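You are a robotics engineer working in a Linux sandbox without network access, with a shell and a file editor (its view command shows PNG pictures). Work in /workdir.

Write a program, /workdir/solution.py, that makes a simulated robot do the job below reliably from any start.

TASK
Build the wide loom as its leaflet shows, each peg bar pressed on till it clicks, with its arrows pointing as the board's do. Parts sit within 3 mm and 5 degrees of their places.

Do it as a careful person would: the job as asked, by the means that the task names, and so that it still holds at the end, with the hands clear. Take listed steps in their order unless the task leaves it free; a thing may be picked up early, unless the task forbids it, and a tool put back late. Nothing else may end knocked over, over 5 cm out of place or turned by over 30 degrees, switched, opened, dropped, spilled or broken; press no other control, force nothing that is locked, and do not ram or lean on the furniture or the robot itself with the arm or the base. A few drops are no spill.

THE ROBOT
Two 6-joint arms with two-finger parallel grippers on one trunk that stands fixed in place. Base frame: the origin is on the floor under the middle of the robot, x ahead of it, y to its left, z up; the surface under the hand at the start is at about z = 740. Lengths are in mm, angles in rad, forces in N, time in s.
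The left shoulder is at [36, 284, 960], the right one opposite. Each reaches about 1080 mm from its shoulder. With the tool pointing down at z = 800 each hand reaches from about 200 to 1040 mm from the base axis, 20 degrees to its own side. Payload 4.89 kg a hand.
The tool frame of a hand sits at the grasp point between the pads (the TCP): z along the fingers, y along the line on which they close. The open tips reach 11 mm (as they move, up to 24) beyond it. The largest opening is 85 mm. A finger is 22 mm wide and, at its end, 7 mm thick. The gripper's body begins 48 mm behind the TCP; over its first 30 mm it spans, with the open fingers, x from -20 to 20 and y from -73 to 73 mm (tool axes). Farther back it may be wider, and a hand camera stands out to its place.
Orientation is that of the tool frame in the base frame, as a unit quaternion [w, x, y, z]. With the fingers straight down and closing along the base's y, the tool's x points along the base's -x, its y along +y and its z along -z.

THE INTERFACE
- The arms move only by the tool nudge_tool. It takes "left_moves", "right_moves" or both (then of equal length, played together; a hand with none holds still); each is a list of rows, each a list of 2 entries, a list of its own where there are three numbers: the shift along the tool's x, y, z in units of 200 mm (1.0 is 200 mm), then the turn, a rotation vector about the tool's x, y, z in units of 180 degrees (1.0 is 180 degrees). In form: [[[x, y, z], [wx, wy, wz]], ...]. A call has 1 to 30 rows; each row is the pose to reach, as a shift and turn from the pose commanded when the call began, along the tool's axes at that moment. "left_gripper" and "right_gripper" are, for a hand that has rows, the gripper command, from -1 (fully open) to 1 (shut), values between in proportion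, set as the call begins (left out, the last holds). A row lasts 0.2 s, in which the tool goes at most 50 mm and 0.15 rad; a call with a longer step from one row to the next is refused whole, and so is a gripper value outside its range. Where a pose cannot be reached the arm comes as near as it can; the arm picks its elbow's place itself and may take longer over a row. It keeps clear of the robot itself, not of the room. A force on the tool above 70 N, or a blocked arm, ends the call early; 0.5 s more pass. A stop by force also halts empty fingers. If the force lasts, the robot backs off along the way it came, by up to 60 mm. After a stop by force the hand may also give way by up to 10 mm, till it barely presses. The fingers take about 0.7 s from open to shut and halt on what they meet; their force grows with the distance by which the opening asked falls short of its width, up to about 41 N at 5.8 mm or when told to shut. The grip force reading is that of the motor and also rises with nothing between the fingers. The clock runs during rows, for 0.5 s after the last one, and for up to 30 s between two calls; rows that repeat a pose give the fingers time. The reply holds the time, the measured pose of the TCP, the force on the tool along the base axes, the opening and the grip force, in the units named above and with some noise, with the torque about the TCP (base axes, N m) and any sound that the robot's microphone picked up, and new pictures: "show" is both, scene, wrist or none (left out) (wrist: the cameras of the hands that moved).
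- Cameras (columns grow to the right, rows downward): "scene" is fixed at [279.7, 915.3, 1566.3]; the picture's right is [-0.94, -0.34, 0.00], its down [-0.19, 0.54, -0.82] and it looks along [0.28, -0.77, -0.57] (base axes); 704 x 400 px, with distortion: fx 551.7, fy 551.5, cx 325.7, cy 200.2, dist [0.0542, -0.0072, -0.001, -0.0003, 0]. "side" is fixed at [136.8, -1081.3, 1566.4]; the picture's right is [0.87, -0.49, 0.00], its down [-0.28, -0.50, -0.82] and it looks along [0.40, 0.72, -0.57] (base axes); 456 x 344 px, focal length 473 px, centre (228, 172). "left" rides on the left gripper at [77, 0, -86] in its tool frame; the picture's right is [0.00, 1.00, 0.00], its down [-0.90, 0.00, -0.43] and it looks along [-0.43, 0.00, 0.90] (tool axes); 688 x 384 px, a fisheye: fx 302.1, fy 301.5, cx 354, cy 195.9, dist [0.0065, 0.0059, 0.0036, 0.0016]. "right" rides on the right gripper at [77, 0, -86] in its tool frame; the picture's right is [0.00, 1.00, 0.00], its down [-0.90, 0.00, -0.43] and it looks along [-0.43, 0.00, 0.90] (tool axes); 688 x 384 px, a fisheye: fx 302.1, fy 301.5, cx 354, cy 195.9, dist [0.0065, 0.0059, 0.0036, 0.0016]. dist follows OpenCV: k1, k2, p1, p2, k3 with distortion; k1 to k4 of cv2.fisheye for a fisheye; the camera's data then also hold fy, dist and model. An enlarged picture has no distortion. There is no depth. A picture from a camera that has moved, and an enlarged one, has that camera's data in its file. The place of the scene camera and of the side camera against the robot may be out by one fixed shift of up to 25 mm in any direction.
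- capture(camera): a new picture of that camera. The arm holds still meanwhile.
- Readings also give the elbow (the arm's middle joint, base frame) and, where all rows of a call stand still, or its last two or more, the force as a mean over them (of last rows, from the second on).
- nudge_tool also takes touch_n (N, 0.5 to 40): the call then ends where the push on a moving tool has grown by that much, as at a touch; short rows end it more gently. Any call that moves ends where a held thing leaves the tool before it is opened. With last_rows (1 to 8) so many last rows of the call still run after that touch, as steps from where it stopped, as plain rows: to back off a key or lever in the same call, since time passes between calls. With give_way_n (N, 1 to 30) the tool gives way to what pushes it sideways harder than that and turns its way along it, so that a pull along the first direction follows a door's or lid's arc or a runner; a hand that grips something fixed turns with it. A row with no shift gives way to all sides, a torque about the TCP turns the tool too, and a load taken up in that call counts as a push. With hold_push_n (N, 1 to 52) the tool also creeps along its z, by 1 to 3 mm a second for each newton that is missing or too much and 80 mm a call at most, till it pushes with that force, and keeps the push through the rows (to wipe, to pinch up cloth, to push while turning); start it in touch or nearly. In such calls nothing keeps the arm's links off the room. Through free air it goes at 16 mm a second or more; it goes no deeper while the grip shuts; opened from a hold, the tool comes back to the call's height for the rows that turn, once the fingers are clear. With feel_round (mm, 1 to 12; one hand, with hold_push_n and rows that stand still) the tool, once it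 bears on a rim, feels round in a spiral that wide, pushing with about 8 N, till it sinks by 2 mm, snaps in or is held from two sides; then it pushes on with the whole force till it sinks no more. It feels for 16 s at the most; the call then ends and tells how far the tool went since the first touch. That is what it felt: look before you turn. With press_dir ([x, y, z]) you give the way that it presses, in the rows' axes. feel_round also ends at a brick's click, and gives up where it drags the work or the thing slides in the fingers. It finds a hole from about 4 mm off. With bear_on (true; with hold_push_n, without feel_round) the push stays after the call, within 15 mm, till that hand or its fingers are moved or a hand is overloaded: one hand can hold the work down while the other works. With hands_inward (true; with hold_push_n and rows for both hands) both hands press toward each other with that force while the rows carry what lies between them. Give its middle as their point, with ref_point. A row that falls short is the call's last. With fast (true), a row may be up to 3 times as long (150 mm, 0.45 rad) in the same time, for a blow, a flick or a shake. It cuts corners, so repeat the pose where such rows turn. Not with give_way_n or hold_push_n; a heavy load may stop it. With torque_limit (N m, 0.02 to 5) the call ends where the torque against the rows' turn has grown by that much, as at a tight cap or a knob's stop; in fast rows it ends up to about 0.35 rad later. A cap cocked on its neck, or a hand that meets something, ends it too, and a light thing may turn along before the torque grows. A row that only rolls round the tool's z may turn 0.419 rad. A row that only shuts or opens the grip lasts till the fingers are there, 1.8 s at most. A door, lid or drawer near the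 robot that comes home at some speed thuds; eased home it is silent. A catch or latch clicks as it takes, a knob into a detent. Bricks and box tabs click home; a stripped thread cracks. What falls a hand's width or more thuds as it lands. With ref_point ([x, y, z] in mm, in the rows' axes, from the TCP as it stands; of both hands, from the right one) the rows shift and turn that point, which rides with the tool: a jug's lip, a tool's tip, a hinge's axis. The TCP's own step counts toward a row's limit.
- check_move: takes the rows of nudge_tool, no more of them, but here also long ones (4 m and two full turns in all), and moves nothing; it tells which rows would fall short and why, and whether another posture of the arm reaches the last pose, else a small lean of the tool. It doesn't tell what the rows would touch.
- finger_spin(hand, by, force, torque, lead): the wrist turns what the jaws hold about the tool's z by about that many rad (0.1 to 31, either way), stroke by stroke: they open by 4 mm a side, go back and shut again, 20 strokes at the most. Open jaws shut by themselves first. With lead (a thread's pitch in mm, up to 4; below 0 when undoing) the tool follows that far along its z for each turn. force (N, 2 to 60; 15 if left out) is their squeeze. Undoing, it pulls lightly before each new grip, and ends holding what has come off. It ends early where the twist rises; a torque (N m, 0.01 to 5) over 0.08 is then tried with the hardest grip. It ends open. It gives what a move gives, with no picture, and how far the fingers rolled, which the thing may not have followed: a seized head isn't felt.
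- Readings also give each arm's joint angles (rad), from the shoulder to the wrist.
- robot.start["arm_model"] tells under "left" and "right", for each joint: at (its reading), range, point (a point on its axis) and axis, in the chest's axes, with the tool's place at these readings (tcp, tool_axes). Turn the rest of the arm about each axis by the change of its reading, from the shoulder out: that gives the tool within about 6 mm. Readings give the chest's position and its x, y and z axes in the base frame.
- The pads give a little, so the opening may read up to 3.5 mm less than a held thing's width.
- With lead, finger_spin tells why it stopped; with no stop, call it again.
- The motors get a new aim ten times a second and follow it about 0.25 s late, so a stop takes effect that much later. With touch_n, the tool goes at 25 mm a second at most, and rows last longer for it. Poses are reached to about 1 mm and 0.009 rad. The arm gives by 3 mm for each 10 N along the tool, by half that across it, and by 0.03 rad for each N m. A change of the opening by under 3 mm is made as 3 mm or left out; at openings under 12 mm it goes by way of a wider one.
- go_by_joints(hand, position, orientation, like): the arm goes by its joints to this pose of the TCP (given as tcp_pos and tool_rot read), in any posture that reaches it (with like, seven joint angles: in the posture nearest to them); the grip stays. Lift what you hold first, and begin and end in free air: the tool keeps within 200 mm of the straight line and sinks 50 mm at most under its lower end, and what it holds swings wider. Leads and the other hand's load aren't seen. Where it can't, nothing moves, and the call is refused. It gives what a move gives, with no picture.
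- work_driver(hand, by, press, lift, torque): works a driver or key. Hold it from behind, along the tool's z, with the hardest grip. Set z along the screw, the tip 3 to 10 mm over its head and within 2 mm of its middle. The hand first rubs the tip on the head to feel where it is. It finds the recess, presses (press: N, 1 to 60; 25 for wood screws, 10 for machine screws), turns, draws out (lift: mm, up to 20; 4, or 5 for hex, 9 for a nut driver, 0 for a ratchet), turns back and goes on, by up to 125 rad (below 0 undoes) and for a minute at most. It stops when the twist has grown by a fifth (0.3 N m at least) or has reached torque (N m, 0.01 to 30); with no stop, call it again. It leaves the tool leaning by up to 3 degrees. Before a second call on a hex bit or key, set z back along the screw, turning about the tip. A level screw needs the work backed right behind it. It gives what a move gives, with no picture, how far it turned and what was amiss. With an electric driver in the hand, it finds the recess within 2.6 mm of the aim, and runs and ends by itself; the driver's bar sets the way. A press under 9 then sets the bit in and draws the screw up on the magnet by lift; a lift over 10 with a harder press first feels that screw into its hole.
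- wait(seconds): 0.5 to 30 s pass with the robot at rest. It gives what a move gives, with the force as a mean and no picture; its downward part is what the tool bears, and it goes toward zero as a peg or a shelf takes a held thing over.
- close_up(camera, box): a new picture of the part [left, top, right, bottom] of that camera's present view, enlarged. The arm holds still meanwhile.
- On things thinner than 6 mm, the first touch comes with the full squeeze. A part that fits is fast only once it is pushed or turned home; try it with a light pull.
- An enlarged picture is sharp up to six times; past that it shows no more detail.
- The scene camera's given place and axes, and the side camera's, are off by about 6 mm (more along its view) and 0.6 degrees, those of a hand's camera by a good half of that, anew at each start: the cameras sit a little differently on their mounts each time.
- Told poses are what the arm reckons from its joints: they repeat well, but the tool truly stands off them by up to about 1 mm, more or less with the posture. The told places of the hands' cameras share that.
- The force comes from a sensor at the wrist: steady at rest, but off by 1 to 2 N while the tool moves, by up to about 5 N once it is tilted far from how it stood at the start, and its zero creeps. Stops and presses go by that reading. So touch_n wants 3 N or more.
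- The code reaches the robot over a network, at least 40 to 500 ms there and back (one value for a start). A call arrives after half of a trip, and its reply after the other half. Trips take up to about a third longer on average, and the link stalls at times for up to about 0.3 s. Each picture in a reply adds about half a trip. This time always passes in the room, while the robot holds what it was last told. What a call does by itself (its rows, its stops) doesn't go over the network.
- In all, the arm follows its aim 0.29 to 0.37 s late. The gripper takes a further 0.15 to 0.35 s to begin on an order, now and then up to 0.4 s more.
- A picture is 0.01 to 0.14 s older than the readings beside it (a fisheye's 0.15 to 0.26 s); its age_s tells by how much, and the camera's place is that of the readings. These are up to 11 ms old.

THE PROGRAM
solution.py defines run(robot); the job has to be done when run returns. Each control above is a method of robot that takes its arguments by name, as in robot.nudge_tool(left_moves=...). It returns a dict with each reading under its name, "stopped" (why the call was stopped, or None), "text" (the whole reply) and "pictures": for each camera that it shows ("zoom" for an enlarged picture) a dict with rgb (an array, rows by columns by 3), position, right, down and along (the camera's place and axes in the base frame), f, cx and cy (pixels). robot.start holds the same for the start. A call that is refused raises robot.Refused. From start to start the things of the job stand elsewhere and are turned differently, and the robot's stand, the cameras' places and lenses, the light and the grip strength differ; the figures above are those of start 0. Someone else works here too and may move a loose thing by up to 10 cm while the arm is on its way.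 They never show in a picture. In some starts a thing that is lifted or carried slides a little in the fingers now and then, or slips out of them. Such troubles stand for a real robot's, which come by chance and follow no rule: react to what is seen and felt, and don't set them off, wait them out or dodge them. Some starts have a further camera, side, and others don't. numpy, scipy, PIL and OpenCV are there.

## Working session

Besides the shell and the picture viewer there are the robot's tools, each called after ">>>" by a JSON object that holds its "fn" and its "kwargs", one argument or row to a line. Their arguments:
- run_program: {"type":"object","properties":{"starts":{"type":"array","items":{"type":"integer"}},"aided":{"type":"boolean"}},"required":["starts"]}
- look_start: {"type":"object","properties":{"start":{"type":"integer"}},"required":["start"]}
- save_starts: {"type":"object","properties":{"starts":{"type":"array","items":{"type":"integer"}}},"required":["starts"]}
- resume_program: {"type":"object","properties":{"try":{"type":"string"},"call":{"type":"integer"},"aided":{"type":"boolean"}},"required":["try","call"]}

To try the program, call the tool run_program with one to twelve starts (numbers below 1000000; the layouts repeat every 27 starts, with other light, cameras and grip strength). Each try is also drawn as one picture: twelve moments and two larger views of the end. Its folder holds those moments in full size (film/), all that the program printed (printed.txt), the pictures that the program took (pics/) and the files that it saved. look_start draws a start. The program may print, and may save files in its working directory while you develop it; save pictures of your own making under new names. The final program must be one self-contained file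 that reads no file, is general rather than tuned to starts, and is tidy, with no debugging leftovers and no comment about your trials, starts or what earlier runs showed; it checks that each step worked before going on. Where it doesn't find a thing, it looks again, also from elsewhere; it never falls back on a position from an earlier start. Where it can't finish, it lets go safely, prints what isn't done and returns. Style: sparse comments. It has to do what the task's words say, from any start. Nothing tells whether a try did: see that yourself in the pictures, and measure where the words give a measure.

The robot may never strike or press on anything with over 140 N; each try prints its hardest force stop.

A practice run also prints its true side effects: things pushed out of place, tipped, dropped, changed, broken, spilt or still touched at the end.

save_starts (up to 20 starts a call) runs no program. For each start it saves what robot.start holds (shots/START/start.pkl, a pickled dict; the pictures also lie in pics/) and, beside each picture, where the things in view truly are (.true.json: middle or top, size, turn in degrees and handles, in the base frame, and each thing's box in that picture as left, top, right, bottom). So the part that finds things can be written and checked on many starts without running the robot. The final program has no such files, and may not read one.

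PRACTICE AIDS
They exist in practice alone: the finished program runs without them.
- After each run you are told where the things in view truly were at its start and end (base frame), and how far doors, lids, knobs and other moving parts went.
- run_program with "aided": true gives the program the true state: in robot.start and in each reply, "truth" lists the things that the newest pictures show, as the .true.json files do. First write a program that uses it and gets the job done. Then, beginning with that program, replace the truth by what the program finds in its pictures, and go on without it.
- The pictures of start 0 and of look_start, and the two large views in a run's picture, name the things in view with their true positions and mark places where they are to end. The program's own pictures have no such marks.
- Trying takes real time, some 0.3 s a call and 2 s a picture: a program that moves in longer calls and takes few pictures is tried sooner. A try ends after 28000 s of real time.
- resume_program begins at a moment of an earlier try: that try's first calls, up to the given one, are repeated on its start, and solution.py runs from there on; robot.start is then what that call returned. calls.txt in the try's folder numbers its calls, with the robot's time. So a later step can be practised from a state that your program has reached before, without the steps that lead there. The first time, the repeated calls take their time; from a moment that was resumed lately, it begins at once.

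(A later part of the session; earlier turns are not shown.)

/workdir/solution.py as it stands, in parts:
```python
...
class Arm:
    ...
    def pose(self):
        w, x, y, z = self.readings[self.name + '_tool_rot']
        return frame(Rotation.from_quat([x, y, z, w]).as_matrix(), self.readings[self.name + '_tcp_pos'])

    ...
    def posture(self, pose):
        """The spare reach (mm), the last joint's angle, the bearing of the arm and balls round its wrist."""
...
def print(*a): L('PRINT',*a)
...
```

View /workdir/pics/a.png

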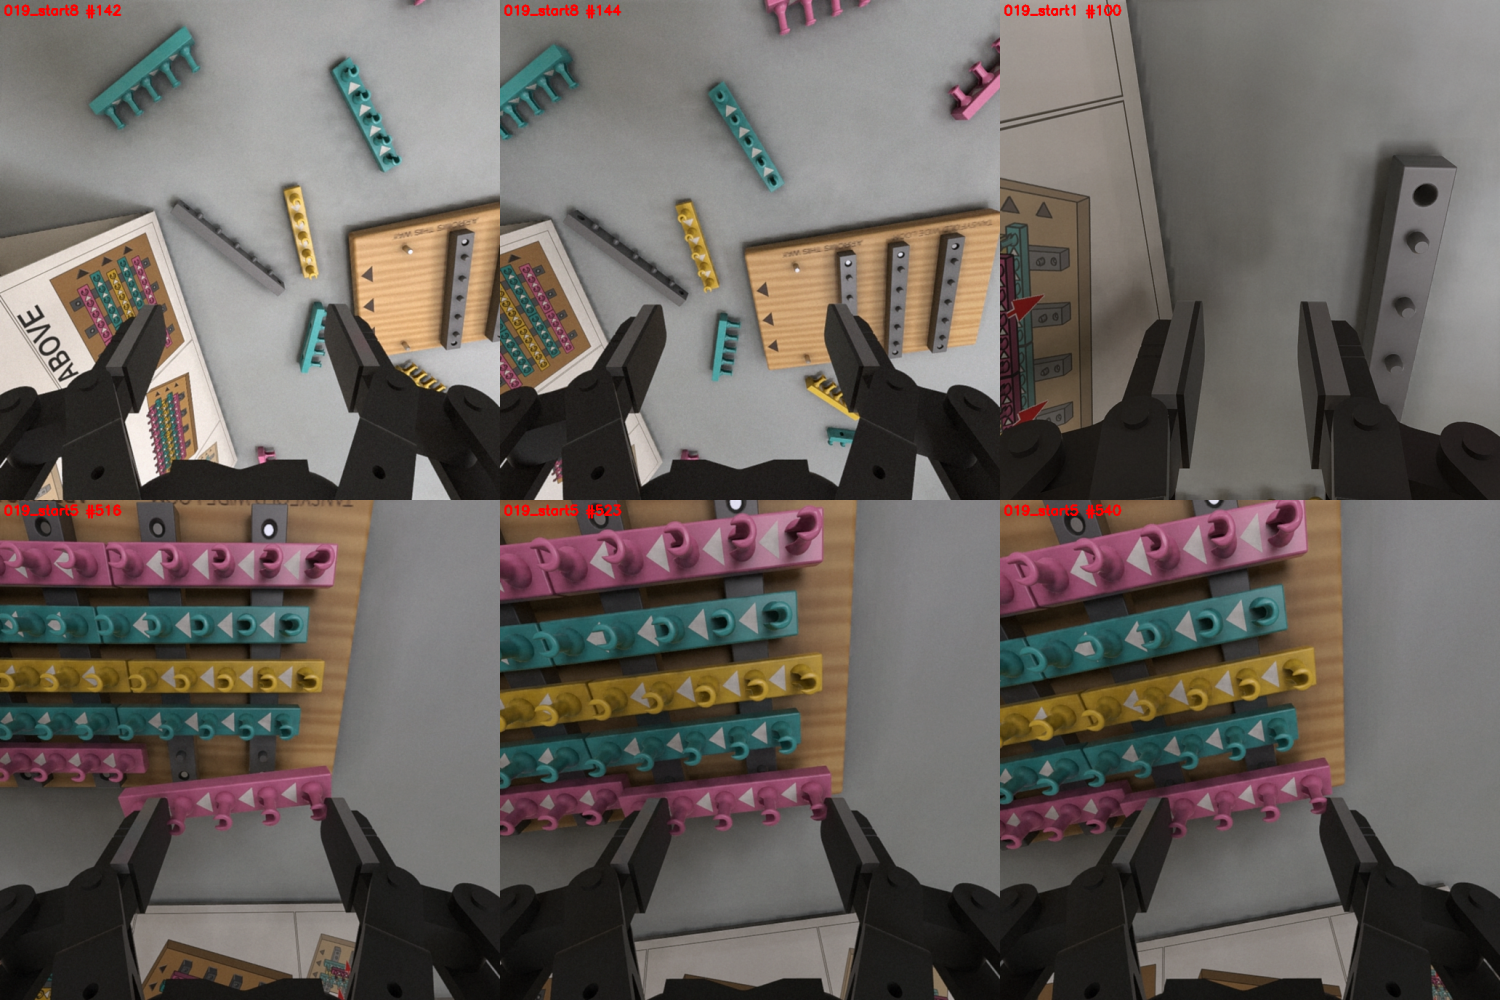

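```bash
cd /workdir; cat > dev/e8.py <<'E'

def run(robot):
    readings=dict(robot.start)
    for n in ('left','right'):
        a=Arm(robot,n,readings)
        lean=np.degrees(np.arccos(-a.pose[2,2]))
        if lean>20:
            print(n,round(lean,1),np.round(readings[n+'_joint angles'],2),np.round(a.pose[:3,3]),np.round(a.pose[:3,2],2),np.round(a.posture(a.pose)[:3],2), robot.start['arm_model'][n]['range'])
            for k in (1,-1):
                print(robot.check_move(**{n+'_moves':[[[0,0,0],[0,k*5/180,0]]]})['text'][:400])
E
cat dev/p[1-3]_*.py dev/e8.py > solution.py
```

```text
(no output)
```

>>> {"fn": "resume_program", "kwargs": {
  "try": "019_start9",
  "call": 131
}}

```text
start 9: the program crashed; ended at 310 s after 0 calls; force stops 0; side effects: wl bar6 is still touched; picture: runs/020_start9/film.png
truly, at the start (base frame, mm): loom board middle [565.0, -39.0, 755.0], turned 47.0 degrees; stud rail middle [801.0, -215.0, 748.0], turned -2.0 degrees; stud rail middle [809.0, -13.0, 748.0], turned -1.0 degrees; stud rail middle [844.0, -199.0, 748.0], turned -2.0 degrees; stud rail middle [851.0, 78.0, 748.0], turned -1.0 degrees; pink peg bar middle [543.0, -269.0, 748.0], turned 103.0 degrees; pink peg bar middle [432.0, 180.0, 748.0], turned -179.0 degrees; teal peg bar middle [716.0, -255.0, 748.0], turned 152.0 degrees; teal peg bar middle [672.0, 198.0, 748.0], turned 6.0 degrees; yellow peg bar middle [582.0, -392.0, 748.0], turned 36.0 degrees; yellow peg bar middle [749.0, -40.0, 748.0], turned 95.0 degrees; teal peg bar middle [824.0, -393.0, 748.0], turned -50.0 degrees; teal peg bar middle [764.0, 156.0, 753.0], turned -77.0 degrees; pink peg bar middle [834.0, 252.0, 748.0], turned -22.0 degrees; pink peg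 bar middle [610.0, -273.0, 753.0], turned -80.0 degrees; small gear middle [716.0, -455.0, 768.0], turned -90.0 degrees
truly, at the end (base frame, mm): loom board middle [565.0, -40.0, 755.0], turned 47.0 degrees; stud rail middle [580.0, -20.0, 768.0], turned 47.0 degrees; stud rail middle [546.0, -57.0, 768.0], turned -133.0 degrees; stud rail middle [512.0, -93.0, 768.0], turned 47.0 degrees; stud rail middle [614.0, 16.0, 768.0], turned -133.0 degrees; pink peg bar middle [543.0, -269.0, 748.0], turned 103.0 degrees; pink peg bar middle [432.0, 180.0, 748.0], turned -179.0 degrees; teal peg bar middle [716.0, -255.0, 748.0], turned 152.0 degrees; teal peg bar middle [672.0, 198.0, 748.0], turned 6.0 degrees; yellow peg bar middle [582.0, -392.0, 748.0], turned 36.0 degrees; yellow peg bar middle [624.0, 283.0, 829.0], turned 149.0 degrees; teal peg bar middle [824.0, -393.0, 748.0], turned -50.0 degrees; teal peg bar middle [764.0, 156.0, 753.0], turned -77.0 degrees; pink peg bar middle [834.0, 252.0, 748.0], turned -22.0 degrees; pink peg bar middle [610.0, -273.0, 753.0], turned -80.0 degrees; beeswax middle [747.0, 545.0, 749.0], turned -82.0 degrees
Traceback (most recent call last):
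  File "solution.py", line 571, in run
    a=Arm(robot,n,readings)
  File "solution.py", line 437, in __init__
    self.camera = robot.start['pictures'][name]
                  ~~~~~~~~~~~~~~~~~~~~~~~^^^^^^
KeyError: 'left'
```

```bash
cd /workdir; python3 - <<'E'
s=open('dev/e8.py').read()
s=s.replace("    readings=dict(robot.start)\n","    readings=dict(robot.start)\n    robot.start['pictures']={n:robot.capture(camera=n)['pictures'][n] for n in ('left','right')}\n")
open('dev/e8.py','w').write(s)
E
cat dev/p[1-3]_*.py dev/e8.py > solution.py
```

```text
(no output)
```

>>> {"fn": "resume_program", "kwargs": {
  "try": "019_start9",
  "call": 131
}}

```text
start 9: the program ran to its end; ended at 311 s after 4 calls; force stops 0; side effects: wl bar6 is still touched; picture: runs/021_start9/film.png
truly, at the start (base frame, mm): loom board middle [565.0, -39.0, 755.0], turned 47.0 degrees; stud rail middle [801.0, -215.0, 748.0], turned -2.0 degrees; stud rail middle [809.0, -13.0, 748.0], turned -1.0 degrees; stud rail middle [844.0, -199.0, 748.0], turned -2.0 degrees; stud rail middle [851.0, 78.0, 748.0], turned -1.0 degrees; pink peg bar middle [543.0, -269.0, 748.0], turned 103.0 degrees; pink peg bar middle [432.0, 180.0, 748.0], turned -179.0 degrees; teal peg bar middle [716.0, -255.0, 748.0], turned 152.0 degrees; teal peg bar middle [672.0, 198.0, 748.0], turned 6.0 degrees; yellow peg bar middle [582.0, -392.0, 748.0], turned 36.0 degrees; yellow peg bar middle [749.0, -40.0, 748.0], turned 95.0 degrees; teal peg bar middle [824.0, -393.0, 748.0], turned -50.0 degrees; teal peg bar middle [764.0, 156.0, 753.0], turned -77.0 degrees; pink peg bar middle [834.0, 252.0, 748.0], turned -22.0 degrees; pink peg bar middle [610.0, -273.0, 753.0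], turned -80.0 degrees; small gear middle [716.0, -455.0, 768.0], turned -90.0 degrees
truly, at the end (base frame, mm): loom board middle [565.0, -40.0, 755.0], turned 47.0 degrees; stud rail middle [580.0, -20.0, 768.0], turned 47.0 degrees; stud rail middle [546.0, -57.0, 768.0], turned -133.0 degrees; stud rail middle [512.0, -93.0, 768.0], turned 47.0 degrees; stud rail middle [614.0, 16.0, 768.0], turned -133.0 degrees; pink peg bar middle [543.0, -269.0, 748.0], turned 103.0 degrees; pink peg bar middle [432.0, 180.0, 748.0], turned -179.0 degrees; teal peg bar middle [716.0, -255.0, 748.0], turned 152.0 degrees; teal peg bar middle [672.0, 198.0, 748.0], turned 6.0 degrees; yellow peg bar middle [582.0, -392.0, 748.0], turned 36.0 degrees; yellow peg bar middle [624.0, 283.0, 829.0], turned 149.0 degrees; teal peg bar middle [824.0, -393.0, 748.0], turned -50.0 degrees; teal peg bar middle [764.0, 156.0, 753.0], turned -77.0 degrees; pink peg bar middle [834.0, 252.0, 748.0], turned -22.0 degrees; pink peg bar middle [610.0, -273.0, 753.0], turned -80.0 degrees; beeswax middle [747.0, 545.0, 749.0], turned -82.0 degrees
left 60.2 [ 0.38  0.66  0.    2.    2.87  2.61 -1.87] [610. 278. 846.] [ 0.42  0.76 -0.5 ] [210.76  -1.87  -0.38] [[-2.96706, 2.96706], [-1.65806, 1.95477], [0.0, 0.0], [0.03491, 2.86234], [-1.15192, 4.76475], [-2.96706, 2.96706], [-3.05433, 3.05433]]
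left hand would fall short: row 1 (row 1: the arm would meet the robot's body; short by 0.0 mm and 0.087 rad; no clear posture reaches the last pose from here; it does with the tool turned by [0.07, 0.087, 0.244] rad about the base axes)
every row is in reach
```

```bash
cd /workdir; cat > dev/st.py <<'E'
import re,sys,glob,numpy as np
A={'rail':[],'bar':[]};B=[];tries=[];H={'rail':[],'bar':[]};press=[]
for f in sorted(sum((glob.glob('/workdir/runs/%s*/log.txt'%a) for a in sys.argv[1:]),[])):
    for blk in re.split(r'\n(?=\s*[\d.]+ #\d+ (?:INSTALL|PICK|PUT|look))',open(f).read()):
        if 'INSTALL' not in blk.split('\n')[0]: continue
        k='rail' if 'INSTALL rail' in blk else 'bar'
        fits=[(m[0],[float(x) for x in m[1].replace('|','').split()],float(m[2]),int(m[3])) for m in re.findall(r'fit (\w+) \((.*)\) ([\d.]+) (\d+)',blk)]
        h=[x for x in fits if x[0] not in('board','loom')]; b=[x for x in fits if x[0] in('board','loom')]
        if h: A[k].append(h[0][1]+[h[0][2]])
        if h and (np.abs(h[0][1][:3]).max()>2 or np.abs(h[0][1][4:]).max()>1.7 or h[0][2]<.85): print(f[14:26],blk.split()[1],k,h[0])
        B+=[x[3] for x in b]
        fe=re.findall(r'feel 7 -> \w+ \[(.*)\]',blk)
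        if fe: H[k].append(float(fe[-1].split()[2])-5)
        if len(fe)>1: print(f[14:26],blk.split()[1],k,'tries',[x.split()[2] for x in fe])
for k in A: a=np.array(A[k]); print(k,len(a),np.median(a,0).round(2),(1.48*np.median(np.abs(a-np.median(a,0)),0)).round(2),'height',np.percentile(H[k],[0,5,50,95,100]).round(1))
print('board points',np.percentile(B,[0,5,25,50]))
E
python3 dev/st.py 018 019
```

```text
018_start0/l #81 rail ('rail', [-0.4, 0.2, -2.4, -0.0, 0.4, 0.3], 1.0, 214)
019_start1/l #41 rail ('rail', [0.0, -0.1, -2.1, 0.0, -0.8, -0.1], 1.0, 212)
019_start1/l #447 bar ('pink', [0.3, -0.1, 1.5, 0.9, -3.4, 5.6], 0.71, 276)
019_start1/l #447 bar tries ['13.', '12.6', '12.2', '11.8', '11.7', '7.8']
019_start2/l #90 rail ('rail', [2.0, 0.1, -2.7, -0.0, 0.6, 0.1], 1.0, 212)
019_start3/l #242 bar ('teal', [-1.5, 1.0, -0.4, -2.3, -1.3, 3.8], 0.95, 278)
019_start3/l #335 bar ('teal', [-0.7, -0.3, -0.7, 0.2, -1.9, 5.1], 0.97, 275)
019_start3/l #421 bar ('pink', [0.1, -0.5, -1.3, 0.0, -1.5, 4.1], 0.98, 276)
019_start3/l #460 bar ('pink', [-1.6, -0.3, -1.2, -2.0, 2.6, -5.0], 0.88, 280)
019_start3/l #460 bar tries ['11.6', '11.8', '11.5', '10.7', '11.9', '7.5']
019_start5/l #514 bar ('pink', [-0.9, -0.5, -1.0, -0.4, -2.3, 5.2], 0.88, 273)
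019_start5/l #514 bar tries ['12.', '12.2', '13.4', '13.2', '12.7', '8.7']
019_start6/l #93 rail ('rail', [-1.0, 0.7, -2.6, -0.1, 0.6, 0.3], 0.95, 216)
019_start8/l #75 rail tries ['13.', '4.1']
rail 47 [ 0.   -0.2  -0.8   0.    0.4   0.1   0.99] [0.59 0.59 0.44 0.   0.74 0.15 0.01] height [-1.4 -1.2 -0.7  0.2  1.9]
bar 87 [-0.3  -0.1  -0.4  -1.5   0.    0.    0.99] [0.59 0.44 0.3  0.89 0.15 0.15 0.01] height [1.4 1.6 1.9 2.5 3.7]
board points [ 38.  74. 156. 208.]
```

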